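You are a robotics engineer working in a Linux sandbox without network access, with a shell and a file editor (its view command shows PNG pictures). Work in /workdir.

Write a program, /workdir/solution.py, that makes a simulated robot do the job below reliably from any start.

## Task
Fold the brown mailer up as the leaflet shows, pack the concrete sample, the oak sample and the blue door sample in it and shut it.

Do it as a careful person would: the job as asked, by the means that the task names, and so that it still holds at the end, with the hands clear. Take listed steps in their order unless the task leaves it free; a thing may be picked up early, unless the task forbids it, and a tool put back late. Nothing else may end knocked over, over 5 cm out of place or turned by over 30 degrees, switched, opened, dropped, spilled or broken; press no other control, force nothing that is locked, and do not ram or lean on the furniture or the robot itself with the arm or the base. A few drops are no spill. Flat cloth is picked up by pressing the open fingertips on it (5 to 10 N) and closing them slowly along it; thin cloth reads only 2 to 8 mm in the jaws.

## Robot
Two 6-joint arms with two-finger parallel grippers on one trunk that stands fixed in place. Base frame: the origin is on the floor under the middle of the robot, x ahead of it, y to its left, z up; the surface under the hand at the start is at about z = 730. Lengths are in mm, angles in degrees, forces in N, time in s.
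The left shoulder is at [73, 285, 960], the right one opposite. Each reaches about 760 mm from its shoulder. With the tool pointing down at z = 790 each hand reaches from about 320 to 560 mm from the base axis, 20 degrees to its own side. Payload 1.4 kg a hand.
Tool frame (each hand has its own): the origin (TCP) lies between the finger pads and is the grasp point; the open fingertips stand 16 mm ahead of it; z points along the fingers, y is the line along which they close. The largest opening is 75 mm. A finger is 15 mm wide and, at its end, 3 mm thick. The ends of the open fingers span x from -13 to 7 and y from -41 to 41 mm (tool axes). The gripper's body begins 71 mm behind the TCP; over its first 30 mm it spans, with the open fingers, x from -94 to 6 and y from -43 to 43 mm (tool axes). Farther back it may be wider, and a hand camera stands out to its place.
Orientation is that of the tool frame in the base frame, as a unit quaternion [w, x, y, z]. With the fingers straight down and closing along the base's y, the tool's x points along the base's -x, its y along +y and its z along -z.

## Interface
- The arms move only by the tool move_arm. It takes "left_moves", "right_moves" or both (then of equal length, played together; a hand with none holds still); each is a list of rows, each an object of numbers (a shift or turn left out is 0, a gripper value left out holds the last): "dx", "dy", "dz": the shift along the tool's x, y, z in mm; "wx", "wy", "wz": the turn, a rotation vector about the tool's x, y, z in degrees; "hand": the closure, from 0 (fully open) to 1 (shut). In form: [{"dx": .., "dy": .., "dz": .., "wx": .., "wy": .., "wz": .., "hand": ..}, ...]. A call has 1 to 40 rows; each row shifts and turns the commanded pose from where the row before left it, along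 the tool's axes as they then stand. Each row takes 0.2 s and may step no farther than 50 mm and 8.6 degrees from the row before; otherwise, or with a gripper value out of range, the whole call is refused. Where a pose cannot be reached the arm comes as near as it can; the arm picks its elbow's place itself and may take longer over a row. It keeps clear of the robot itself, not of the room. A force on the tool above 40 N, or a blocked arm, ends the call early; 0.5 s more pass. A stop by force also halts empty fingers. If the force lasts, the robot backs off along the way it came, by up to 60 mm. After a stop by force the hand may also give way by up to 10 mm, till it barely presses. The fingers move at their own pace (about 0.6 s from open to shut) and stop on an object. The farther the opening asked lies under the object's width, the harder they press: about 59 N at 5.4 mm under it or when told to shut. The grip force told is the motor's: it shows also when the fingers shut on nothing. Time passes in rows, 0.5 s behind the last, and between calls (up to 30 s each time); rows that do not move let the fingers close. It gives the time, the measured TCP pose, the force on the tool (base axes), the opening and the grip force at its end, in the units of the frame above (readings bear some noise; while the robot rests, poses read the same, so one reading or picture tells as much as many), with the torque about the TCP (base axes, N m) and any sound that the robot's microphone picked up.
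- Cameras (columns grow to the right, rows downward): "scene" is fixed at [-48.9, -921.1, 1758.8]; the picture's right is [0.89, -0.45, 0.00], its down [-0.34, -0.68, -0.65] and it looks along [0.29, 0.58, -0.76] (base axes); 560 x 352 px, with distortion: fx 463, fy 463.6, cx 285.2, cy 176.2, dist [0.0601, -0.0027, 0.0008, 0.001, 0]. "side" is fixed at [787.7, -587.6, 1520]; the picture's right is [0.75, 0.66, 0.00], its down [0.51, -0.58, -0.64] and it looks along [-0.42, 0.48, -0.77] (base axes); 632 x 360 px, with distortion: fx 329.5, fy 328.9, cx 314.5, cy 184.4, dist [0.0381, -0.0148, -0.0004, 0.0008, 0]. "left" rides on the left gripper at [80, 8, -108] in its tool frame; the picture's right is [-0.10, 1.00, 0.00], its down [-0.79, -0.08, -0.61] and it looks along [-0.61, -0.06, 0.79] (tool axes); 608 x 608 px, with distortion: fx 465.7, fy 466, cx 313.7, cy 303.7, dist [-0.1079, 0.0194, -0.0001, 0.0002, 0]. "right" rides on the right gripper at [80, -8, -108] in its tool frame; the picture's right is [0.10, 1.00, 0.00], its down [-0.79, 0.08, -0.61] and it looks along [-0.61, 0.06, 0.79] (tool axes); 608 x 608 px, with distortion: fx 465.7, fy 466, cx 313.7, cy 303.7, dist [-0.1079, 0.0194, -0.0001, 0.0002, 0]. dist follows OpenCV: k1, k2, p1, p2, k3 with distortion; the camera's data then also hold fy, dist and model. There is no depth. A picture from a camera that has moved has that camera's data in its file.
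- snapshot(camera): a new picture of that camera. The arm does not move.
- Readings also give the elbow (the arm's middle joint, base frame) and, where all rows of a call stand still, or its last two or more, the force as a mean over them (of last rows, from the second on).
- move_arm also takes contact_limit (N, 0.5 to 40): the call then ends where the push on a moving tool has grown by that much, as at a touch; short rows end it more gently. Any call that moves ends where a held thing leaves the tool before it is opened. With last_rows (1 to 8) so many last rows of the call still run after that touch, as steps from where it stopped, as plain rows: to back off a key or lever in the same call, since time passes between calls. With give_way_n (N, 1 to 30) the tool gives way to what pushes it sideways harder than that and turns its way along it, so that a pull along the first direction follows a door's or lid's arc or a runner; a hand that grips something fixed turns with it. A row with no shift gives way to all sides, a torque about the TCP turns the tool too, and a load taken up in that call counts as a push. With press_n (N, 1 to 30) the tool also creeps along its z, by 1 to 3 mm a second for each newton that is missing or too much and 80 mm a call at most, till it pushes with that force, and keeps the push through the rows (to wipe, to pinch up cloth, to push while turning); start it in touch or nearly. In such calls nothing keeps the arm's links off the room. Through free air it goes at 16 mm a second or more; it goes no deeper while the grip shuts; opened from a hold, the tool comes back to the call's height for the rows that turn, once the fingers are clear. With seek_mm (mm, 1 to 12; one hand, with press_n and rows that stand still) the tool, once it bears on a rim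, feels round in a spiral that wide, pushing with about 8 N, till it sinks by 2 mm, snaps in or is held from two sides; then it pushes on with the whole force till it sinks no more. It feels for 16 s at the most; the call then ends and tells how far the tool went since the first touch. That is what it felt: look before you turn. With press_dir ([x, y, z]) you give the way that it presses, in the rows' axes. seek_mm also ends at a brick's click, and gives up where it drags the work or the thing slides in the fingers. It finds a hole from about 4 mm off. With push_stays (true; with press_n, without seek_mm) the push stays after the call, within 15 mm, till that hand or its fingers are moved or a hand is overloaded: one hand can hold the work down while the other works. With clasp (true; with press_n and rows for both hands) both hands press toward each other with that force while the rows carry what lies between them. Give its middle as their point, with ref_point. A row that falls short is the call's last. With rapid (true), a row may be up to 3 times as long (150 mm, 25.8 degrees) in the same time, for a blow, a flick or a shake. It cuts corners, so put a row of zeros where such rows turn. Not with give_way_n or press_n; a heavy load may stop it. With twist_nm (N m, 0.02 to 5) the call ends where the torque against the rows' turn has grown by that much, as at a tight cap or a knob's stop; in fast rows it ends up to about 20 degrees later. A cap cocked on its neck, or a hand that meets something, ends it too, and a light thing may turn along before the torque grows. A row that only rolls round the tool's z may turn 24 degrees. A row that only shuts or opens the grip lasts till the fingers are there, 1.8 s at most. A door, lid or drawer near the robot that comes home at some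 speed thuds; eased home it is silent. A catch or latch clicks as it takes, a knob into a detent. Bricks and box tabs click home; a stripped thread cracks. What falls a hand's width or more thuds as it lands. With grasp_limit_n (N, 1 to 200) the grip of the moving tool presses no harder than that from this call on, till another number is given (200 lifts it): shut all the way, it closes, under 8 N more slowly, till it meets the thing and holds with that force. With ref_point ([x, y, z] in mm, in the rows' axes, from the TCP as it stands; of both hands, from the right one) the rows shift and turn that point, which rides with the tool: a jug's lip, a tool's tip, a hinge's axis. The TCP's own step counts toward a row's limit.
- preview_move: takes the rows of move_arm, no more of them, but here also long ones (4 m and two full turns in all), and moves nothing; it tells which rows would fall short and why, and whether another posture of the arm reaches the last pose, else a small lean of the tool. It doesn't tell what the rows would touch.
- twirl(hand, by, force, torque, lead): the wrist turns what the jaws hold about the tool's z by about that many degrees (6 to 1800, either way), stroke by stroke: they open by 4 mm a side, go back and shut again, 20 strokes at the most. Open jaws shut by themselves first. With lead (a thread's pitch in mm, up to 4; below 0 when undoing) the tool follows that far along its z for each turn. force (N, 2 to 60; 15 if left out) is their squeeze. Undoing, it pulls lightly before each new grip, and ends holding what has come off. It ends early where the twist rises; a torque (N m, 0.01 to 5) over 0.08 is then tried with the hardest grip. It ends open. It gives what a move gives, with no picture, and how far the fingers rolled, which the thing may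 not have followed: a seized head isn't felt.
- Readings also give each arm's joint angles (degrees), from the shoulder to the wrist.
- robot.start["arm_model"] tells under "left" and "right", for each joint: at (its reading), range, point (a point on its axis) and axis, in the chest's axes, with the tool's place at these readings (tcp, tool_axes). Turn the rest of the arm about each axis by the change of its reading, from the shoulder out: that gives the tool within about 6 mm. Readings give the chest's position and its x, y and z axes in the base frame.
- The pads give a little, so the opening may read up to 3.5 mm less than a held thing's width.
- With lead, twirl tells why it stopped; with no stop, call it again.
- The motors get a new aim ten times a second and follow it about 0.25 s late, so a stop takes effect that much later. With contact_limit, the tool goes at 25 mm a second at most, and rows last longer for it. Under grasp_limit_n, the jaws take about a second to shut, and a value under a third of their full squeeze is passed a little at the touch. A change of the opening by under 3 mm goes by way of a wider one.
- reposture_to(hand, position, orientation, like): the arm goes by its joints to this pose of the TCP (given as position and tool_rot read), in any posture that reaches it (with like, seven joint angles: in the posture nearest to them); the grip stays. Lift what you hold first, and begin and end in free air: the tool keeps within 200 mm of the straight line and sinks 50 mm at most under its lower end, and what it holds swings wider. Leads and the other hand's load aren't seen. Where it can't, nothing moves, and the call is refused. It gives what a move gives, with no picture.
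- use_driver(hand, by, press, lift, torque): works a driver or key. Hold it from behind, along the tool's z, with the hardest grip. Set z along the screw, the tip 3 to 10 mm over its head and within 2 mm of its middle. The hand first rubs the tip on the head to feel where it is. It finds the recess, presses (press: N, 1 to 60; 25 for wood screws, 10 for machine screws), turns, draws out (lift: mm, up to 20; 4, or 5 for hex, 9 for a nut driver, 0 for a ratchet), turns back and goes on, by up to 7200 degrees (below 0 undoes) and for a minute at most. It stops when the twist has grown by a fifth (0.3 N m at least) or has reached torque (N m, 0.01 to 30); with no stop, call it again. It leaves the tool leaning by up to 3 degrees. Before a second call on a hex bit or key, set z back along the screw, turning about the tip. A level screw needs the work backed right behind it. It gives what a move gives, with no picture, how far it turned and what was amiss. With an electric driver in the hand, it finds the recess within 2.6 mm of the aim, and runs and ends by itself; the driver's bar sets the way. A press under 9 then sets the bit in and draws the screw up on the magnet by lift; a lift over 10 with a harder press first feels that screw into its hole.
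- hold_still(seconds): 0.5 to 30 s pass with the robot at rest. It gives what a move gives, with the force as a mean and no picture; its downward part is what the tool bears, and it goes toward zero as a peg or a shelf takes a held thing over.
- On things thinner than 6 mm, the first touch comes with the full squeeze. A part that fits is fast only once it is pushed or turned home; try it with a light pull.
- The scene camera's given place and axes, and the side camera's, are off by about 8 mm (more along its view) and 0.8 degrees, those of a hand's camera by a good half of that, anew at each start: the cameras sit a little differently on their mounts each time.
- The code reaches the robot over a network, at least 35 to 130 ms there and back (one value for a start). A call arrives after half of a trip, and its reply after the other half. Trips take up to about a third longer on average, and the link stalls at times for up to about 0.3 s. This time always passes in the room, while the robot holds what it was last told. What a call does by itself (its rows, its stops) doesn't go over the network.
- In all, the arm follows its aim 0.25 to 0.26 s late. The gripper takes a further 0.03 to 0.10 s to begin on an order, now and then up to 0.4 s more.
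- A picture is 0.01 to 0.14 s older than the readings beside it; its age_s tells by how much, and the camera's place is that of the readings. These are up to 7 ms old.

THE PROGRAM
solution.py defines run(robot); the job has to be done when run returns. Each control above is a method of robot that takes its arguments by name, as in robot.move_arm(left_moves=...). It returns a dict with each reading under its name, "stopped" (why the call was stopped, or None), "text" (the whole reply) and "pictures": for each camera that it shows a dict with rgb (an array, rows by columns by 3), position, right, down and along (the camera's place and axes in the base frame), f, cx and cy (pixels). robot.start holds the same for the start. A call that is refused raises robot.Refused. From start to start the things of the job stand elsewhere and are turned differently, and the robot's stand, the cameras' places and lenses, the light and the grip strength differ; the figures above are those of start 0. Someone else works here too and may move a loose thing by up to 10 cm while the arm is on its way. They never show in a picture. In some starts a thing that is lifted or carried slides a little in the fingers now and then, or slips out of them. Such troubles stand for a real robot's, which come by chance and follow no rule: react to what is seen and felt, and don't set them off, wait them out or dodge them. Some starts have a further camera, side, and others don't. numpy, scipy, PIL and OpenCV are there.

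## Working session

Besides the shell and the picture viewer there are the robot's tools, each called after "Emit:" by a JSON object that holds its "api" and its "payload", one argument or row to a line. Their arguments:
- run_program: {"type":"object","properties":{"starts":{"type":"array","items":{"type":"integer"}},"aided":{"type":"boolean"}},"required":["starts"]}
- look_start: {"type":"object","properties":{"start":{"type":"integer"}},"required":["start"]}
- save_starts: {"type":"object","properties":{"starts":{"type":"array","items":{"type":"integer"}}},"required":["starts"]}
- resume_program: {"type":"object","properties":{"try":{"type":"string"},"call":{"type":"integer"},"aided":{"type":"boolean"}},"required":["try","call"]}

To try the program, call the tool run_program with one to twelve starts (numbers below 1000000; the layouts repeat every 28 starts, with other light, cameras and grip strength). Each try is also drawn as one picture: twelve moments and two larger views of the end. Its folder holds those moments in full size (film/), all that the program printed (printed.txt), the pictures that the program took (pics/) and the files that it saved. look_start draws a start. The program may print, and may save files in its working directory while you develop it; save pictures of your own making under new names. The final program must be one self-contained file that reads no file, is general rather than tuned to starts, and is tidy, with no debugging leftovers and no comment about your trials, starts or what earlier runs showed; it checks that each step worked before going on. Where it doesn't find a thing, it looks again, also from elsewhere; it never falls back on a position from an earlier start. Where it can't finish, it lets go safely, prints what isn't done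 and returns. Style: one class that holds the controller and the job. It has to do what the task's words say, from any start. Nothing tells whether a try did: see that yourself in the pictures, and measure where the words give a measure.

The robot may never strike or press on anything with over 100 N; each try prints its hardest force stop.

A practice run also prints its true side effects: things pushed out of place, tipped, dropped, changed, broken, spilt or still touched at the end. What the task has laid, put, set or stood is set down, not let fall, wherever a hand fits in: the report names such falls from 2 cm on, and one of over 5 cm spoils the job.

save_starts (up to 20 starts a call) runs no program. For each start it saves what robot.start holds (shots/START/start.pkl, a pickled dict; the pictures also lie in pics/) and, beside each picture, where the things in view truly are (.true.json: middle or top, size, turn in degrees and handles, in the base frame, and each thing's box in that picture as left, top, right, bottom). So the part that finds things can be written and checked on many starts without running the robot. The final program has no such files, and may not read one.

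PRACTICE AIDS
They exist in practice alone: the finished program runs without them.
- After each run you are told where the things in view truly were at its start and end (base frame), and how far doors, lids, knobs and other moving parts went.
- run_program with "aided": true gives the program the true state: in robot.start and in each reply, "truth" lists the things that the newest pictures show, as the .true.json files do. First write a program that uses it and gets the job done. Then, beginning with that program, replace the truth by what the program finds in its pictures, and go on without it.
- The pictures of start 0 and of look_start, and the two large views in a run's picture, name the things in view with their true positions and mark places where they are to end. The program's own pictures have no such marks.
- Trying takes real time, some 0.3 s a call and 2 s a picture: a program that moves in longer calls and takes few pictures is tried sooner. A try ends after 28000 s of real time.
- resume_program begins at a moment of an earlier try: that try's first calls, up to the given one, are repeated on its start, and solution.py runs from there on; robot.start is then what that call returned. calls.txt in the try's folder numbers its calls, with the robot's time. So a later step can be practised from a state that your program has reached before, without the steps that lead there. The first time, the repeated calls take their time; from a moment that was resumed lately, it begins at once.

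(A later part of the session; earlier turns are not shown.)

View /tmp/a.png

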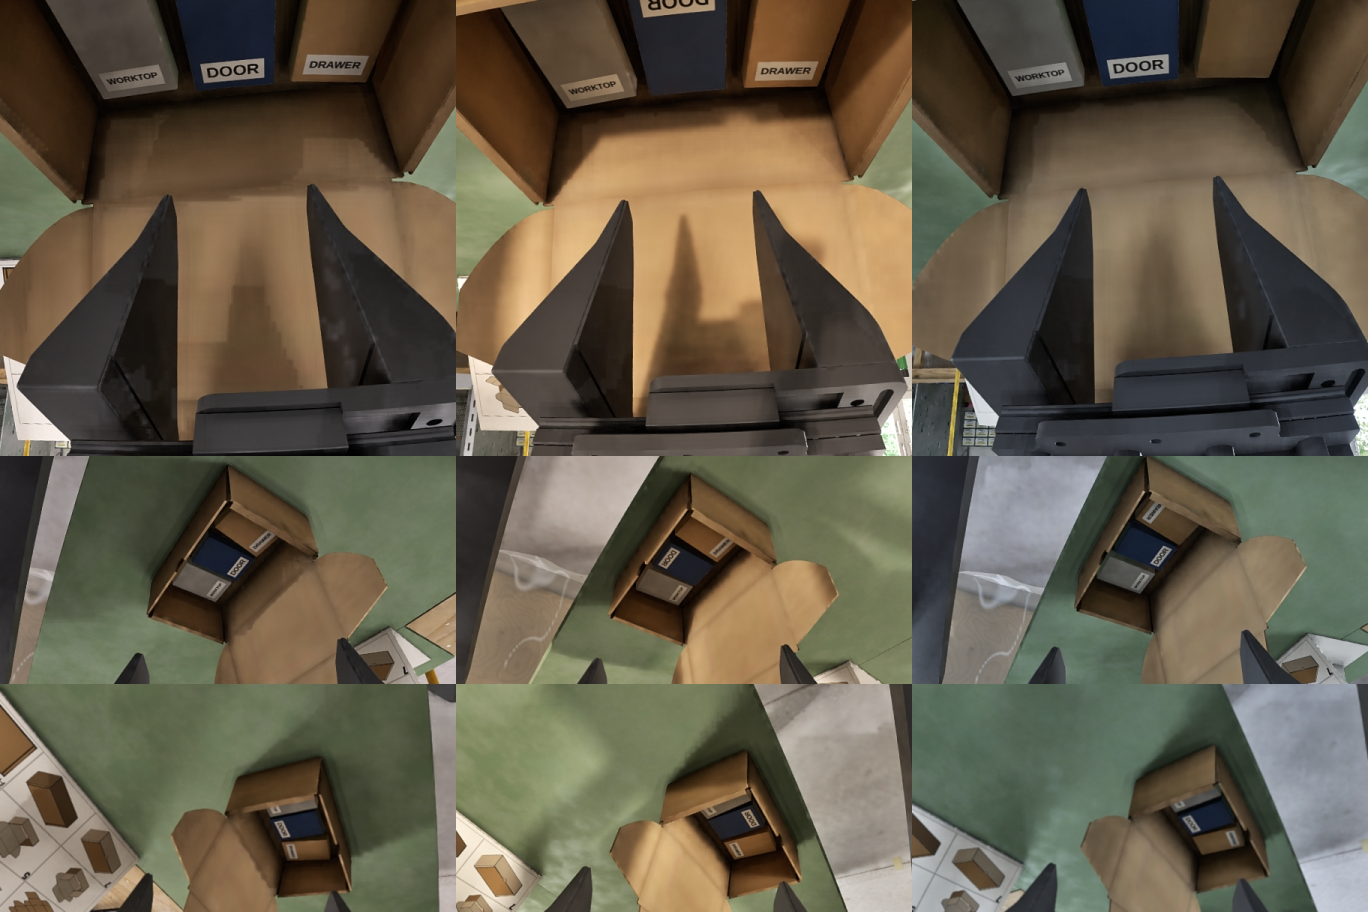

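```bash
cd /workdir/dev; wc -l *.py | tail -40; cat build.py; cat x.py
```

```text
   104 devx.py
    29 dry.py
    35 e1.py
    31 e2.py
     4 e3.py
    18 e4.py
    18 e5.py
    22 e6.py
    24 e7.py
    15 e8.py
    13 e9.py
    17 ev.py
    26 ev2.py
    57 flat.py
   168 geo.py
   680 job.py
   557 job_v1.py
   617 job_v2.py
    12 k1.py
    17 k2.py
    40 kin.py
    20 lay.py
    12 lk.py
   120 model.py
    15 mont.py
     8 o1.py
     8 off.py
     9 p1.py
     6 p2.py
     9 p3.py
     6 p4.py
    86 plan.py
    86 plan_v2.py
   280 see.py
   277 see_v2.py
    35 vis.py
     4 x.py
    31 x_drag.py
    18 x_front.py
  4665 total
import sys,base64,zlib,os,pickle,re,glob
os.chdir('/workdir/dev')
src=''.join(open(f).read() for f in ['core.py','model.py','see.py','plan.py','ctl.py','job.py'])
if sys.argv[1]=='final':
    src=''.join(l for l in src.splitlines(True) if not l.rstrip().endswith('# dev'))+'\n\ndef run(robot):\n    MailerJob(robot).work()\n'
else: src+=open('devx.py').read()+open(sys.argv[1]).read()
if len(sys.argv)>2:
    run=glob.glob('/workdir/runs/%s*'%sys.argv[2])[0]; raw=open(run+'/'+sys.argv[3]+'.pkl','rb').read()
    src+='\nSTATE=%r\n'%base64.b64encode(zlib.compress(raw)).decode()
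    t=pickle.loads(raw)['_t']; L=open(run+'/calls.txt').read().split('\n')
    print(run.split('/')[-1],t,[l[:60] for l in L if re.search(r'\b%s\b'%re.escape('%.1f'%t),l)])
compile(src,'s','exec'); open('/workdir/solution.py','w').write(src)


def run(robot):
    d = Dev(robot); d.go(d.work)
```

```bash
cd /workdir/dev; cat core.py model.py
```

```text
import re
from contextlib import suppress
from itertools import product

import cv2
import numpy as np
from scipy.ndimage import map_coordinates
from scipy.spatial.distance import cdist
from scipy.spatial.transform import Rotation

HANDS = ("left", "right")
JOINTS = [0, 1, 3, 4, 5, 6]
TABLE = 730.0
CARD = 3.0
TIP = np.array([0.0, 0.0, 16.0])
CAMERA = np.array([80.0, 0.0, -108.0])
EX, EY, EZ = np.eye(3)


def unit(v):
    v = np.asarray(v, float)
    return v / np.linalg.norm(v)


def limited(v, most):
    return v * min(1, most / (np.linalg.norm(v) + 1e-9))


def rot(axis, degrees):
    x, y, z = axis
    k = np.array([[0, -z, y], [z, 0, -x], [-y, x, 0]])
    a = np.radians(degrees)
    return np.eye(3) + np.sin(a) * k + (1 - np.cos(a)) * (k @ k)


def from_rotvec(v):
    angle = np.linalg.norm(v)
    return rot(np.asarray(v) / angle, angle) if angle > 1e-12 else np.eye(3)


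def to_rotvec(m):
    v = np.array([m[2, 1] - m[1, 2], m[0, 2] - m[2, 0], m[1, 0] - m[0, 1]]) / 2
    s, c = np.linalg.norm(v), (np.trace(m) - 1) / 2
    if c < -0.9:
        return np.degrees(Rotation.from_matrix(m).as_rotvec())
    return np.degrees(v * (np.arctan2(s, c) / s if s > 1e-12 else 1.0))


def from_quat(q):
    return Rotation.from_quat([q[1], q[2], q[3], q[0]]).as_matrix()


def nearest_rotation(m):
    u, _, v = np.linalg.svd(m)
    return u @ v


def tool_axes(z, x):
    """The tool orientation whose fingers point along z, with the camera's side toward x."""
    z = unit(z)
    x = unit(np.asarray(x, float) - z * np.dot(x, z))
    return np.column_stack([x, np.cross(z, x), z])


def leaning(toward_x, toward_y, camera):
    """Fingers down, their ends leaning by these angles, with the camera's side at this bearing."""
    z = unit([np.tan(np.radians(toward_x)), np.tan(np.radians(toward_y)), -1])
    side = rot(EZ, camera) @ EX
    return tool_axes(z, side - (z - EZ) * (z @ side) / (1 - z[2]))


def wrap(degrees):
    return (degrees + 180) % 360 - 180


def cross(a, b):
    return np.stack([a[..., 1] * b[..., 2] - a[..., 2] * b[..., 1],
                     a[..., 2] * b[..., 0] - a[..., 0] * b[..., 2],
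                     a[..., 0] * b[..., 1] - a[..., 1] * b[..., 0]], -1)


# Errors of an arm: joint zeros (6), camera turn and shift (3, 3), base turn and shift (3, 3),
# joint give per N m of weight (6).
ERROR_MEAN = np.r_[np.zeros(18), 0, 0.035, 0.015, 0.3, 0.45, 0.1]
ERROR_SPREAD = np.r_[0.6, 0.8, 0.7, 2.0, 2.0, 3.0, [0.4] * 3, [3.5] * 3, 0.5, 1.0, 0.1, [15.0] * 3,
                     0.001, 0.015, 0.02, 0.15, 0.25, 0.1]
PLAY = np.array([0, 0, 0, 0.11, 0.1, 0.05])
SOFTNESS = 1 / np.array([5.0, 5.3, 6.0, 0.32, 0.23, 0.19])
LINK_KG = np.array([1.3, 0.9, 0.45, 0.4, 0.65])


def make_arm(model, chest):
    axes = np.array(model["axis"])[JOINTS]
    return dict(at=np.array(model["at"])[JOINTS], range=np.array(model["range"])[JOINTS],
                point=np.array(model["point"])[JOINTS] + chest,
                axis=axes / np.linalg.norm(axes, axis=1)[:, None],
                tcp=np.array(model["tcp"]) + chest,
                tool=nearest_rotation(np.array(model["tool_axes"]).T), error=ERROR_MEAN.copy())


def forward(arm, q):
    """TCP, tool axes, joint points and joint axes as the motors would read them."""
    turn, shift = np.eye(3), np.zeros(3)
    points, axes = np.empty((6, 3)), np.empty((6, 3))
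    for k in range(6):
        points[k], axes[k] = turn @ arm["point"][k] + shift, turn @ arm["axis"][k]
        turn = turn @ rot(arm["axis"][k], q[k] - arm["at"][k])
        shift = points[k] - turn @ arm["point"][k]
    return turn @ arm["tcp"] + shift, turn @ arm["tool"], points, axes


def weight_torque(tcp, tool, points, axes):
    centres = np.vstack([(points[1:4] + points[2:5]) / 2, points[5], tcp + tool @ [-40, 0, -95]])
    torque = np.zeros(6)
    for k, (kg, centre) in enumerate(zip(LINK_KG, centres)):
        arm, axis = centre - points[:k + 2], axes[:k + 2]
        torque[:k + 2] -= 9.81e-3 * kg * (axis[:, 0] * arm[:, 1] - axis[:, 1] * arm[:, 0])
    return torque


def true_forward(arm, q, error=None):
    """As forward, but where the arm really is."""
    e = arm["error"] if error is None else error
    torque = weight_torque(*forward(arm, q))
    tcp, tool, points, axes = forward(arm, q + e[:6] + e[18:24] * torque + PLAY * np.tanh(torque / 0.03))
    turn = from_rotvec(e[12:15])
    shift = arm["point"][0] + e[15:18] - turn @ arm["point"][0]
    return turn @ tcp + shift, turn @ tool, points @ turn.T + shift, axes @ turn.T


# Balls that cover a hand: their middles in the tool's axes, from the shut fingertips, and their radii.
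HAND_BALLS = np.array([[1, 0, -6, 6], [-7, 0, -22, 14], [-17, 0, -45, 23], [-55, 0, -70, 25],
                       [-18, 22, -93, 28], [-18, -22, -93, 28], [-70, 22, -93, 28], [-70, -22, -93, 28],
                       [-44, 0, -135, 33], [-44, 0, -182, 38], [15, 0, -132, 14], [45, 0, -132, 14],
                       [86, 0, -131, 26]], float)


def arm_balls(arm, q):
    """Balls (x, y, z, radius) that cover the hand, the forearm and the upper arm."""
    tcp, tool, points, _ = true_forward(arm, q)
    steps = np.linspace(0, 1, 5)[:, None]
    fore = np.vstack([points[2] + (points[3] - points[2]) * steps, points[4]])
    upper = np.vstack([points[0], points[1] + (points[2] - points[1]) * steps[:4]])
    return (np.c_[(HAND_BALLS[:, :3] + TIP) @ tool.T + tcp, HAND_BALLS[:, 3]],
            np.c_[fore, np.full(len(fore), 42)], np.c_[upper, np.full(len(upper), 42)])


def gaps(balls, others):
    """How far each ball stays from the nearest of the others."""
    return (cdist(balls[:, :3], others[:, :3]) - others[:, 3]).min(1) - balls[:, 3]


def own_gaps(fingers, fore, upper):
    """How far a hand stays from its upper arm, and the hand and forearm from the plate that the arms stand on."""
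    x, _, z, radius = np.vstack([fingers, fore]).T
    return np.r_[gaps(fingers, upper), np.hypot(np.maximum(x - 163, 0), np.maximum(np.abs(z - 835) - 32, 0)) - radius]


def inverse(arm, tcp, tool, seed, model=true_forward, steps=40):
    """Joint readings that bring the tool to a pose, and what is left over in mm."""
    q = np.array(seed, float)
    low, high = arm["range"][:, 0] + 1.5, arm["range"][:, 1] - 1.5
    for _ in range(steps):
        at, axes_now, points, axes = model(arm, q)
        miss = np.r_[tcp - at, 120 * np.radians(to_rotvec(tool @ axes_now.T))]
        if np.linalg.norm(miss) < 0.05:
            break
        jac = np.vstack([cross(axes, at - points).T, 120 * axes.T])
        pull = jac.T @ miss
        jac[:, ((q <= low) & (pull < 0)) | ((q >= high) & (pull > 0))] = 0
        step = np.degrees(np.linalg.solve(jac.T @ jac + 30 * np.eye(6), jac.T @ miss))
        if np.abs(step).max() < 0.002:
            break
        q = np.clip(q + step * min(1, 25 / np.abs(step).max()), low, high)
    return q, np.linalg.norm(miss)


def make_camera(picture):
    return dict(rgb=picture.get("rgb"), at=np.array(picture["position"], float),
                axes=nearest_rotation(np.column_stack([picture["right"], picture["down"], picture["along"]])),
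                f=np.array([picture["f"], picture.get("fy", picture["f"])]),
                c=np.array([picture["cx"], picture["cy"]]),
                dist=np.array(picture.get("dist", np.zeros(5)), float))


def project(cam, points):
    local = (np.asarray(points, float) - cam["at"]) @ cam["axes"]
    depth = np.maximum(local[..., 2], 0.25 * np.hypot(local[..., 0], local[..., 1]) + 1e-3)
    x, y = local[..., 0] / depth, local[..., 1] / depth
    k1, k2, p1, p2, k3 = cam["dist"]
    r2 = np.minimum(x * x + y * y, 1.8)
    gain = 1 + r2 * (k1 + r2 * (k2 + r2 * k3))
    return np.stack([x * gain + 2 * p1 * x * y + p2 * (r2 + 2 * x * x),
                     y * gain + p1 * (r2 + 2 * y * y) + 2 * p2 * x * y], -1) * cam["f"] + cam["c"]


def rays(cam, pixels):
    k = np.array([[cam["f"][0], 0, cam["c"][0]], [0, cam["f"][1], cam["c"][1]], [0, 0, 1]])
    flat = cv2.undistortPoints(np.asarray(pixels, float).reshape(-1, 1, 2), k, cam["dist"]).reshape(-1, 2)
    return np.c_[flat, np.ones(len(flat))] @ cam["axes"].T


def on_level(cam, pixels, z):
    ray = rays(cam, pixels)
    return cam["at"] + ray * ((z - cam["at"][2]) / ray[:, 2])[:, None]


def moved(cam, x, about=None):
    turn = from_rotvec(x[:3])
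    about = cam["at"] if about is None else about
    return dict(cam, axes=turn @ cam["axes"], at=about + turn @ (cam["at"] - about) + x[3:6])


# The blank, in its own frame: x from the floor's middle toward the lid, y to the left, z up from the table.
# Each panel: parent, a point on its crease, the crease's axis, and its outline while flat.
HINGE_Z = CARD / 2


def blank_panels():
    def both(half):
        return half + [(x, -y) for x, y in reversed(half)]

    panels = {
        "floor": (None, (0, 0), None, both([(-61.5, 103.4), (61.5, 103.4)])),
        "front": ("floor", (-61.5, 0), EY, both([(-123.3, 1), (-126.5, 7.8), (-134.2, 11), (-134.2, 100),
                                                 (-61.5, 100)])),
        "back": ("floor", (61.5, 0), -EY, both([(61.5, 100), (134.3, 100)])),
        "lid": ("back", (134.3, 0), -EY, both([(134.3, 92.5), (254, 92.5)])),
        "tuck": ("lid", (254, 0), -EY, both([(254, 87.2), (296, 87.2), (308, 84), (316.5, 75.5), (319.7, 64)])),
    }
    ear = [(64.5, 100), (64.5, 152.4), (68.2, 156.4), (116.8, 156.4), (129.8, 131.9), (131.8, 100)]
    for side, s in (("left", 1), ("right", -1)):
        for name, parent, y, outline in (
                ("front ear", "front", 100, [(-x, y) for x, y in reversed(ear)]),
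                ("back ear", "back", 100, ear),
                ("outer", "floor", 103.4, [(-62.6, 103.4), (-62.6, 176.2), (62.6, 176.2), (62.6, 103.4)]),
                ("top", side + " outer", 176.3, [(-58.6, 176.3), (-58.4, 183.3), (58.4, 183.3), (58.6, 176.3)]),
                ("inner", side + " top", 183.3, [(-58.4, 183.3), (-55.7, 252.9), (55.7, 252.9), (58.4, 183.3)]),
                ("wing", "lid", 92.5, [(136.5, 92.5), (137, 100.4), (148.8, 122.9), (165, 139.9), (186.5, 155.4),
                                       (224.3, 155.4), (246, 92.5)])):
            panels[side + " " + name] = (parent, (0, s * y), s * EX, [(x, s * y) for x, y in outline][::s])
    return {name: dict(parent=parent, point=np.array([*point, HINGE_Z]), axis=axis, outline=np.array(outline, float))
            for name, (parent, point, axis, outline) in panels.items()}


PANELS = blank_panels()


def panel_frames(angles):
    """Turn and shift of each panel, in the blank's frame, for these crease angles."""
    frames = {}
    for name, panel in PANELS.items():
        if panel["parent"] is None:
            frames[name] = np.eye(3), np.zeros(3)
        else:
            turn, shift = frames[panel["parent"]]
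            fold = turn @ rot(panel["axis"], angles.get(name, 0.0))
            frames[name] = fold, turn @ panel["point"] + shift - fold @ panel["point"]
    return frames


def box_frame(pose):
    return rot(EZ, pose[2]), np.array([pose[0], pose[1], TABLE])


def placed(points, pose, folds):
    """Points given for each panel of the flat blank, in the base frame."""
    turn, shift = box_frame(pose)
    return np.concatenate([points[name] @ r.T + t for name, (r, t) in panel_frames(folds).items()]) @ turn.T + shift


def depth_in(outline, point):
    return cv2.pointPolygonTest(outline.astype(np.float32), (float(point[0]), float(point[1])), True)


def on_blank(point, margin=0.0):
    return any(depth_in(panel["outline"], point) > -margin for panel in PANELS.values())


def sides(outline):
    return zip(outline, np.roll(outline, -1, 0))


def rim_points(outline, step):
    return np.array([[*(a + (b - a) * u), HINGE_Z] for a, b in sides(outline)
                     for u in np.linspace(0, 1, int(np.linalg.norm(b - a) / step) + 1, endpoint=False)])


def cover_points(outline, step=11.0):
    low, high = outline.min(0) + step, outline.max(0)
    within = [(x, y, HINGE_Z) for x in np.arange(low[0], high[0], step) for y in np.arange(low[1], high[1], step)
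              if depth_in(outline, (x, y)) > step / 2]
    return np.array([*rim_points(outline, step), *within])


def edge_points(outline, step=4.0):
    """Points along a panel's edges, each with one a little farther on and one on the panel's inner face."""
    points = []
    for a, b in sides(outline):
        length = np.linalg.norm(b - a)
        along = np.array([*(b - a) / length, 0])
        for u in np.linspace(2.5, length - 2.5, int(length / step) if length >= 9 else 0):
            point = np.array([*a, HINGE_Z]) + u * along
            on_tab = abs(point[1]) > 250 and 18 < abs(point[0]) < 47
            if not on_tab:
                points.append([point, point + along, point + HINGE_Z * EZ])
    return np.array(points)


def flat_rim():
    """Points on the flat blank's outline, with their outward normals."""
    edges = np.concatenate(list(EDGES.values()))
    normals = cross(EZ, edges[:, 1] - edges[:, 0])
    free = [not on_blank(point, 1.5) for point in edges[:, 0] + 5 * normals]
    return edges[free, 2], normals[free]


COVER = {name: cover_points(panel["outline"]) for name, panel in PANELS.items()}
OUTLINES = {name: rim_points(panel["outline"], 40) for name, panel in PANELS.items()}
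OUTLINE_ENDS = np.cumsum([len(points) for points in OUTLINES.values()])[:-1]
EDGES = {name: edge_points(panel["outline"]) for name, panel in PANELS.items()}
RIM, RIM_NORMALS = flat_rim()
SAMPLE = np.array([[x, y, z] for z in (16, 0) for x, y in ((37.5, 24), (-37.5, 24), (-37.5, -24), (37.5, -24))])
SAMPLE_COLOURS = {"concrete": "grey", "oak": "card", "blue": "blue"}


def sample_corners(pose, grown=(0, 0)):
    turn, shift = box_frame(pose)
    return (SAMPLE + np.sign(SAMPLE) * [*grown, 0]) @ turn.T + shift
```

```bash
cd /workdir/dev; cat see.py plan.py
```

```text
# ---- seeing
def ramp(value, zero, one):
    return np.clip((value - zero) / (one - zero), 0, 1)


def read_colours(cam):
    """Add to a picture how much each pixel looks like the green mat, like card, like grey and like blue."""
    rgb = cv2.GaussianBlur(cam["rgb"].astype(np.float32), (0, 0), 0.7)
    level = np.log(rgb + 8)
    red, blue = level[..., 0] - level[..., 1], level[..., 2] - level[..., 1]
    green = (red < -0.06) & (blue < -0.05) & (rgb[..., 1] > 35)
    usual = [np.median(v[green]) for v in (red, blue, rgb[..., 1])] if green.sum() > 2000 else (-0.11, -0.24, 90)
    red, blue, light = red - usual[0], blue - usual[1], rgb[..., 1] / usual[2]
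    mat = ramp(red + 0.6 * blue, 0.15, 0.10) * ramp(blue, 0.16, 0.10)
    card, deep = ramp(red - blue, 0.17, 0.25) * (1 - mat), ramp(blue - red, 0.24, 0.34)
    return dict(cam, mat=mat, card=card, blue=deep, grey=(1 - mat) * (1 - card) * (1 - deep) * ramp(light, 0.5, 0.7),
                redness=rgb[..., 0] - 0.75 * rgb[..., 1])


def paint(shape, polygons):
    mask = np.zeros(shape, np.uint8)
    for polygon in polygons:
        cv2.fillPoly(mask, [np.rint(np.clip(polygon, -3000, 3000) * 8).astype(np.int32)], 1, shift=3)
    return mask


def grow(mask, radius):
    return cv2.dilate(mask, cv2.getStructuringElement(cv2.MORPH_ELLIPSE, (2 * radius + 1,) * 2))


def box_mask(cam, outlines):
    return paint(cam["mat"].shape, np.split(project(cam, outlines), OUTLINE_ENDS))


def sample_mask(cam, pose, grown=(0, 0)):
    corners = project(cam, sample_corners(pose, grown)).astype(np.float32)
    return paint(cam["mat"].shape, [cv2.convexHull(corners)[:, 0]])


# A map of the table: its cells' size and their middles in the base frame.
CELL = 5.0
MAP = np.stack(np.meshgrid(np.arange(-100, 1000, CELL), np.arange(-800, 650, CELL)), -1)


def cells(points):
    return (np.asarray(points)[..., :2] - MAP[0, 0]) / CELL


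def at_cells(chart, points):
    column, row = np.moveaxis(cells(points), -1, 0)
    return map_coordinates(chart, [row, column], order=1)


def chart(cam, layer, z=TABLE):
    """A layer of a picture, laid on the map."""
    pixels = project(cam, np.dstack([MAP, np.full(MAP.shape[:2], z)])).astype(np.float32)
    return cv2.remap(layer.astype(np.float32), pixels[..., 0], pixels[..., 1], cv2.INTER_LINEAR)


def stencil(polygons, heading, radius):
    turn = rot(EZ, heading)[:2, :2]
    return paint((2 * radius + 1,) * 2, [polygon[:, :2] @ turn.T / CELL + radius for polygon in polygons])


def match(layer, mask):
    return cv2.filter2D(layer, -1, mask / np.float32(mask.sum()), borderType=cv2.BORDER_CONSTANT)


def search_blank(cams, headings, bias):
    """The pose in which the flat blank covers the most card amid the most mat, and how well it does, up to 2."""
    layer = sum(chart(cam, cam["card"] - cam["mat"]) for cam in cams) / len(cams)
    found = []
    for heading in headings:
        inside = stencil(OUTLINES.values(), heading, 76)
        score = match(layer, inside) - match(layer, grow(inside, 7) - inside) + bias
        found.append((score.max(), *MAP.reshape(-1, 2)[score.argmax()], heading))
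    best = max(found)
    return np.array(best[1:]), best[0]


def find_edges(cam, pixel, normal, reach):
    """Where the picture passes from card to mat along each normal, and whether it does."""
    offsets = np.arange(-reach - 4, reach + 4.01, 0.5)
    line = pixel[:, None] + normal[:, None] * offsets[None, :, None]
    card, mat, red = (map_coordinates(cam[layer], [line[..., 1], line[..., 0]], order=1, cval=np.nan)
                      for layer in ("card", "mat", "redness"))
    drop = red[:, 6:-10] - red[:, 10:-6]
    drop = np.where((card[:, :-16] > 0.5) & (mat[:, 16:] > 0.3) & np.isfinite(drop), drop, 0)
    offsets = offsets[8:-8]
    best = np.argmax(drop * np.exp(-0.5 * (offsets / reach) ** 2), 1)
    rows = np.arange(len(best))
    found = (drop[rows, best] > 5) & (best > 0) & (best < len(offsets) - 1)
    best = np.clip(best, 1, len(offsets) - 2)
    before, peak, after = drop[rows, best - 1], drop[rows, best], drop[rows, best + 1]
    fine = np.clip(0.5 * (before - after) / np.minimum(before - 2 * peak + after, -1e-6), -0.5, 0.5)
    return pixel + normal * (offsets[best] + 0.5 * fine)[:, None], found


def edge_normals(cam, points, ahead):
    pixel = project(cam, points)
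    along = project(cam, ahead) - pixel
    return pixel, along[:, ::-1] * [-1, 1] / np.maximum(np.linalg.norm(along, axis=1), 1e-9)[:, None]


def jacobian(function, x, step=0.01):
    value = function(x)
    return value, np.column_stack([(function(x + d) - value) / step for d in np.eye(len(x)) * step])


def robust_fit(miss, x, spread, scale):
    """Least squares that gives outliers little say and holds x near zero. Gives x and the information on it."""
    prior = np.diag((2 * scale / spread) ** 2)
    for _ in range(3):
        error, jac = jacobian(miss, x)
        weight = 1 / (1 + (error / scale) ** 2)
        information = jac.T @ (jac * weight[:, None])
        x = x - np.linalg.solve(information + prior, jac.T @ (weight * error) + prior @ x)
    return x, information


def climb(score, x, steps, scales):
    """Raise a score by trying steps of falling size along each axis."""
    x, best = np.array(x, float), score(x)
    for scale in scales:
        for _ in range(12):
            start = best
            for step in np.diag(steps)[steps > 0] * scale:
                for trial in (x + step, x - step):
                    value = score(trial)
                    if value > best:
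                        x, best = trial, value
                        break
            if best == start:
                break
    return x, best


def place_camera(cam, pose, spread):
    """Fit a camera's place to the flat blank lying at a pose. Gives the camera, its information and the match."""
    turn, shift = box_frame(pose)
    near = -0.25 * (np.linalg.norm(MAP - pose[:2], axis=2) / 100) ** 2
    seems = search_blank([cam], pose[2] + np.arange(-8, 9, 2), near)[0]
    cam = moved(cam, np.r_[0, 0, pose[2] - seems[2], (pose - seems)[:2], 0], box_frame(seems)[1])
    points, outward = RIM @ turn.T + shift, RIM_NORMALS @ turn.T
    x = np.zeros(6)
    for reach in (24, 16, 10, 6, 4, 3, 3):
        pixel, normal = edge_normals(moved(cam, x), points, points + cross(outward, EZ))
        normal *= np.sign(((project(moved(cam, x), points + outward) - pixel) * normal).sum(1))[:, None]
        target, found = find_edges(cam, pixel, normal, reach)
        if found.sum() < 20:
            return cam, None, 0

        def miss(x):
            return ((project(moved(cam, x), points[found]) - target[found]) * normal[found]).sum(1)

        x, information = robust_fit(miss, x, np.repeat(spread, 3), max(reach / 5, 0.5))
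    return moved(cam, x), information, int((np.abs(miss(x)) < 1).sum())


def shrunk(cam, layer, about):
    """A camera with pixels about 2 mm wide at a point, and a layer of its picture in square mm."""
    size = np.linalg.norm(cam["at"] - about) / cam["f"][0]
    by = max(round(2.2 / size), 1)
    layer = cv2.resize(layer, None, fx=1 / by, fy=1 / by, interpolation=cv2.INTER_AREA) * np.float32(by * size) ** 2
    return dict(cam, mat=layer, f=cam["f"] / by, c=(cam["c"] + 0.5) / by - 0.5), layer.astype(np.float32)


def total(layer, mask):
    return cv2.mean(layer, mask)[0] * cv2.countNonZero(mask)


def rough_box(cams, pose, folds, former, roam=False):
    """Fit the box's outline to the card in the pictures. The creases in former may still be at those angles.

    With roam, the box may stand a hand's width away."""
    views = [shrunk(cam, cam["card"] - cam["mat"], box_frame(pose)[1]) for cam in cams]
    hoped, before = (np.array(list(angles.values())) for angles in (folds, {**folds, **former}))
    worked = np.array([name in former for name in folds])
    low, high = np.minimum(hoped, before) - 25, np.maximum(hoped, before) + 20

    def score(x):
        if (x[3:] < low).any() or (x[3:] > high).any():
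            return -np.inf
        outlines = placed(OUTLINES, x[:3], dict(zip(folds, x[3:])))
        return sum(total(layer, box_mask(cam, outlines)) for cam, layer in views) - 8 * np.abs(x[3:] - hoped).sum()

    def fit(share):
        shifts = list(product(range(-120, 121, 40), range(-120, 121, 40), (-24, 0, 24))) if roam else [(0, 0, 0)]
        x = max((np.r_[pose + shift, hoped + (before - hoped) * share] for shift in shifts), key=score)
        x = climb(score, x, np.r_[2, 2, 0.7, 0 * worked], (12, 5))[0]
        return climb(score, x, np.r_[2, 2, 0.7, 2 * worked], (8, 3, 1))

    x = max(map(fit, (0, 0.5, 1) if np.abs(hoped - before).max() > 15 else (0,)), key=lambda result: result[1])[0]
    return x[:3], dict(zip(folds, x[3:]))


def box_edges(cam, pose, folds, reach):
    """The box's edges that stand against the mat: which they are, their card face, and where and how they show."""
    edges = placed(EDGES, pose, folds)
    mask = box_mask(cam, placed(OUTLINES, pose, folds))
    pixel, normal = edge_normals(cam, edges[:, 0], edges[:, 1])
    index, normal = np.tile(np.arange(len(edges)), 2), np.vstack([normal, -normal])
    across = ((project(cam, edges[:, 2]) - pixel)[index] * normal).sum(1)
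    outside, inside = (map_coordinates(mask, (pixel[index] + normal * by).T[::-1], order=0) for by in (2, -2))
    keep = (outside == 0) & (inside == 1)
    target, found = find_edges(cam, (pixel[index] + normal * np.abs(across)[:, None])[keep], normal[keep], reach)
    return index[keep][found], np.sign(across)[keep][found, None], target[found], normal[keep][found]


def fine_box(cams, pose, folds, loose):
    """Fit the box's pose and its loose creases to its edges."""
    names = list(folds)
    spread = np.r_[6, 6, 3, [5.0 if name in loose else 1.5 for name in names], [0.15] * 3 * len(cams)]
    x = np.zeros(len(spread))

    def state(x):
        turns = x[3 + len(names):].reshape(-1, 3)
        return (pose + x[:3], {name: folds[name] + by for name, by in zip(names, x[3:])},
                [moved(cam, np.r_[turn, 0, 0, 0]) for cam, turn in zip(cams, turns)])

    def miss(x):
        *box, views = state(x)
        edges = placed(EDGES, *box)
        return np.concatenate([((project(cam, edges[i, 0] + face * (edges[i, 2] - edges[i, 0])) - target) * normal).sum(1)
                               for cam, (i, face, target, normal) in zip(views, seen)])

    for reach in (7, 4, 3):
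        *box, views = state(x)
        seen = [box_edges(cam, *box, reach) for cam in views]
        x = robust_fit(miss, x, spread, reach / 4)[0]
    pose, fitted, _ = state(x)
    return pose, {**folds, **{name: fitted[name] for name in loose}}


def misfit(cam, pose, folds):
    """How much of the box would lie on mat in a picture, or how much card beside it, as a share of its area."""
    mask = box_mask(cam, placed(OUTLINES, pose, folds))
    inner, wider = 1 - grow(1 - mask, 4), grow(mask, 4)
    wrong = max(total(cam["mat"], inner), total(cam["card"], grow(wider, 12) - wider))
    return wrong / max(total(cam["card"] + cam["mat"], mask), 500)


def sample_layers(cam, colour, box):
    """How much each pixel speaks for a sample of a colour, and how much it looks like what lies round one."""
    ground = np.maximum(cam["mat"], cam["card"] * grow(box_mask(cam, placed(OUTLINES, *box)), 2))
    others = sum(cam[other] for other in ("card", "blue") if other != colour)
    return np.clip(np.maximum(cam[colour], 0.4 * cam["grey"]) * (1 - ground) - ground - others, -1, 1), ground


def fit_sample(cams, colour, box, pose):
    """Fit a sample's outline to the pictures. Gives its pose and, up to 1, how well it shows in the best of them."""
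    layers = [sample_layers(cam, colour, box) for cam in cams]
    pose = climb(lambda x: sum(total(own, sample_mask(cam, x)) for cam, (own, _) in zip(cams, layers)),
                 pose, np.array([1, 1, 1.5]), (8, 4, 2, 1, 0.5))[0]
    shows = []
    for cam, (own, ground) in zip(cams, layers):
        ring = sample_mask(cam, pose, (12, 12)) - sample_mask(cam, pose, (4, 4))
        whole = (np.abs(project(cam, sample_corners(pose)) / own.shape[::-1] - 0.5) < 0.5).all()
        shows.append(whole * max(cv2.mean(own, sample_mask(cam, pose))[0], 0) * cv2.mean(ground, ring)[0])
    return pose, max(shows)


def search_sample(cams, colour, box, allowed):
    """The likeliest places of a sample, the best first, each with how well it shows."""
    charts = [[chart(cam, layer, TABLE + 14) for layer in sample_layers(cam, colour, box)] for cam in cams]
    headings, scores = np.arange(0, 180, 15), []
    for heading in headings:
        inside = stencil([SAMPLE[:4]], heading, 16)
        ring = grow(inside, 5) - grow(inside, 2)
        scores.append(sum((np.maximum(match(own, inside), 0) * match(ground, ring)) ** 2 for own, ground in charts))
    best, found = np.max(scores, 0) * allowed, []
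    for _ in range(3):
        row, column = np.unravel_index(best.argmax(), best.shape)
        if best[row, column] < 0.04:
            break
        found.append(fit_sample(cams, colour, box, [*MAP[row, column], headings[np.argmax(scores, 0)[row, column]]]))
        best[np.linalg.norm(MAP - MAP[row, column], axis=2) < 50] = 0
    return sorted(found, key=lambda place: -place[1])




# ---- the plan. A lean is the fingers' tilt toward the box's x and y, and the bearing of the camera's side.
NO_PUSH = np.zeros(3)
SHUT, OPEN = 0.0, 75.0
OTHER = {"left": "right", "right": "left"}
SIGN = {"left": 1, "right": -1}
# The joint postures from which the hands' cameras watch the box, and those from which the left one scans the bench.
LOOKOUTS = {"left": np.array([37.0, -8, 90, 77, 84, -16]), "right": np.array([-6.0, -17, 97, 84, 72, -57])}
BENCH_VIEWS = np.array([[40.0, -10, 110, 80, 90, 45], [20, -20, 115, 75, 110, 85], [5, -20, 80, 80, 65, 100],
                        [0, -20, 115, 75, 90, -100], [-15, -20, 90, 75, 85, -100], [30, 5, 75, 70, 85, 0]])
# Where the box stands for each part of the work, and the circles that it sweeps meanwhile.
STATIONS = {"flat": (392, -90, -97), "back": (410, -65, -70), "right back ear": (440, -100, -29),
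            "left back ear": (440, -100, 27), "sides": (430, -130, 0), "packing": (385, -40, 0)}
SWEPT = (((440, -100), 275), ((385, -145), 286))
BLANK_MIDDLE = np.array([55.0, 0.0, 0.0])
PRESS_SPOTS = np.array([[x, y, CARD + 2] for x in range(-120, 311, 20) for y in range(-240, 241, 20)
                        if all(on_blank((x + dx, y + dy), 3) for dx in (-12, 12) for dy in (-12, 12))], float)
TIP_CORNERS = np.array([[x, s * y, z] for x, y, z in ((6.5, 2.5, 0), (-3, 2.5, 0), (-12, 3.5, -5)) for s in (1, -1)])
# Card springs back, so each crease is bent far past square and held there for some seconds.
DWELL = 5.0
# An ear's sweep: its angle, the angle that its wall gives way to, and the hand's lean for each ear.
EAR_SWEEP = ((0, 78), (25, 82), (55, 84), (75, 83), (95, 81), (125, 76), (143, 74), (156, 72.5))
EAR_LEANS = {
    "right back ear": [(-24, 40, 165), (0, 42, 150), (16, 40, 135), (24, 34, 120), (32, 32, 120), (40, 32, 120),
                       (45, 30, 120), (47, 29, 120)],
    "left back ear": [(-24, -48, 165), (0, -50, 180), (24, -56, 180), (44, -55, 180), (48, -42, 165), (42, -34, 140),
                      (40, -36, 124), (37, -34, 115)],
    "right front ear": [(24, 24, 105), (20, 20, 105), (14, 16, 105), (10, 16, 105), (8, 16, 105), (4, 16, 105),
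                        (2, 16, 105), (0, 16, 105)],
}
EAR_LEANS["left front ear"] = [(x, -y, 360 - camera) for x, y, camera in EAR_LEANS["right front ear"]]
# A side's roll: the angles of its outer wall, top and inner wall, how far up the inner wall the leading fingertip
# lies, its push and its x, the hand's lean along and across the box, and the y of the trailing fingertip.
ROLL_SWEEP = ((3, 8, 14, 56, 0, 0, 20, 48, 0), (25, 9, 18, 56, 0, 4, 30, 48, 0), (50, 9, 20, 48, 1, 8, 38, 48, 0),
              (72, 8, 18, 34, 2, 10, 42, 46, 0), (88, 8, 18, 26, 2, 12, 42, 44, 104),
              (90, 25, 22, 26, 4, 12, 42, 42, 110), (90, 52, 24, 30, 4, 12, 42, 38, 105),
              (90, 78, 26, 36, 4, 12, 40, 30, 101), (90, 88, 36, 42, 3, 12, 40, 20, 102),
              (90, 90, 55, 48, 1, 12, 40, 8, 104), (90, 90, 70, 52, 0, 12, 40, 0, 108))
# A wing's sweep: its angle, how far out the fingertips touch it, and the hand's lean along and across the box.
WING_SWEEP = ((0, 47, 6, -42), (25, 48, 6, -40), (50, 49, 6, -34), (75, 48, 10, -28), (100, 46, 16, -26),
              (125, 46, 26, -26), (150, 46, 40, -26), (174, 46, 48, -30))
# The lid's sweep: the angles of the lid and the tuck flap, how far down the flap the leading fingertip lies, the
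# hand's lean, how far the trailing finger stays off the lid, and the push.
LID_SWEEP = ((20, 68, 42, 24, 18, 1), (33, 90, 40, 22, 12, 2), (44, 109, 38, 22, 6, 3), (53, 114, 36, 22, 1, 3),
             (64, 113, 32, 16, -1, 3), (73, 107, 25, 10, -2, 3), (79, 99, 18, 7, -2, 2))
# The lean of the fingers along a sample as it goes into the box, and where across the box each sample is set down.
PACKING_LEAN = 28
SLOTS = {"concrete": -36, "oak": 36, "blue": 0}


def raised(pose, by):
    return pose[0] + by * EZ, pose[1], NO_PUSH


def backed(pose, by):
    return pose[0] - by * pose[1][:, 2], pose[1], NO_PUSH


def panel_point(panel, point, folds):
    turn, shift = panel_frames(folds)[panel]
    return turn @ point + shift


def face_point(panel, xy, folds, lean, gap=0.0):
    """Where the shut fingertips stand when they touch a panel's outer face at a place."""
    turn, shift = panel_frames(folds)[panel]
    normal = turn[:, 2]
    return turn @ [*xy, 0] + shift - normal * ((TIP_CORNERS @ leaning(*lean).T @ normal).max() + gap)


def grasp_pose(place, style, z=TABLE):
    """The pose of the fingertips round a sample, for a style: the end they come from, their lean and their tilt."""
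    end, lean, tilt = style
    turn = rot(EZ, place[2] + end)
    return np.array([*place[:2], z + 6]) + turn @ [3, 0, 0], turn @ rot(EX, tilt) @ leaning(lean, 0, 180), NO_PUSH


def room_to_work(place):
    """How far a sample stays from where the blank will pass."""
    corners = sample_corners(place)[:4, :2]
    return min(np.linalg.norm(corners - centre, axis=1).min() - radius for centre, radius in SWEPT)


def footprint(place, grown):
    return paint(MAP.shape[:2], [cells(sample_corners(place, grown)[:4])]) > 0
```

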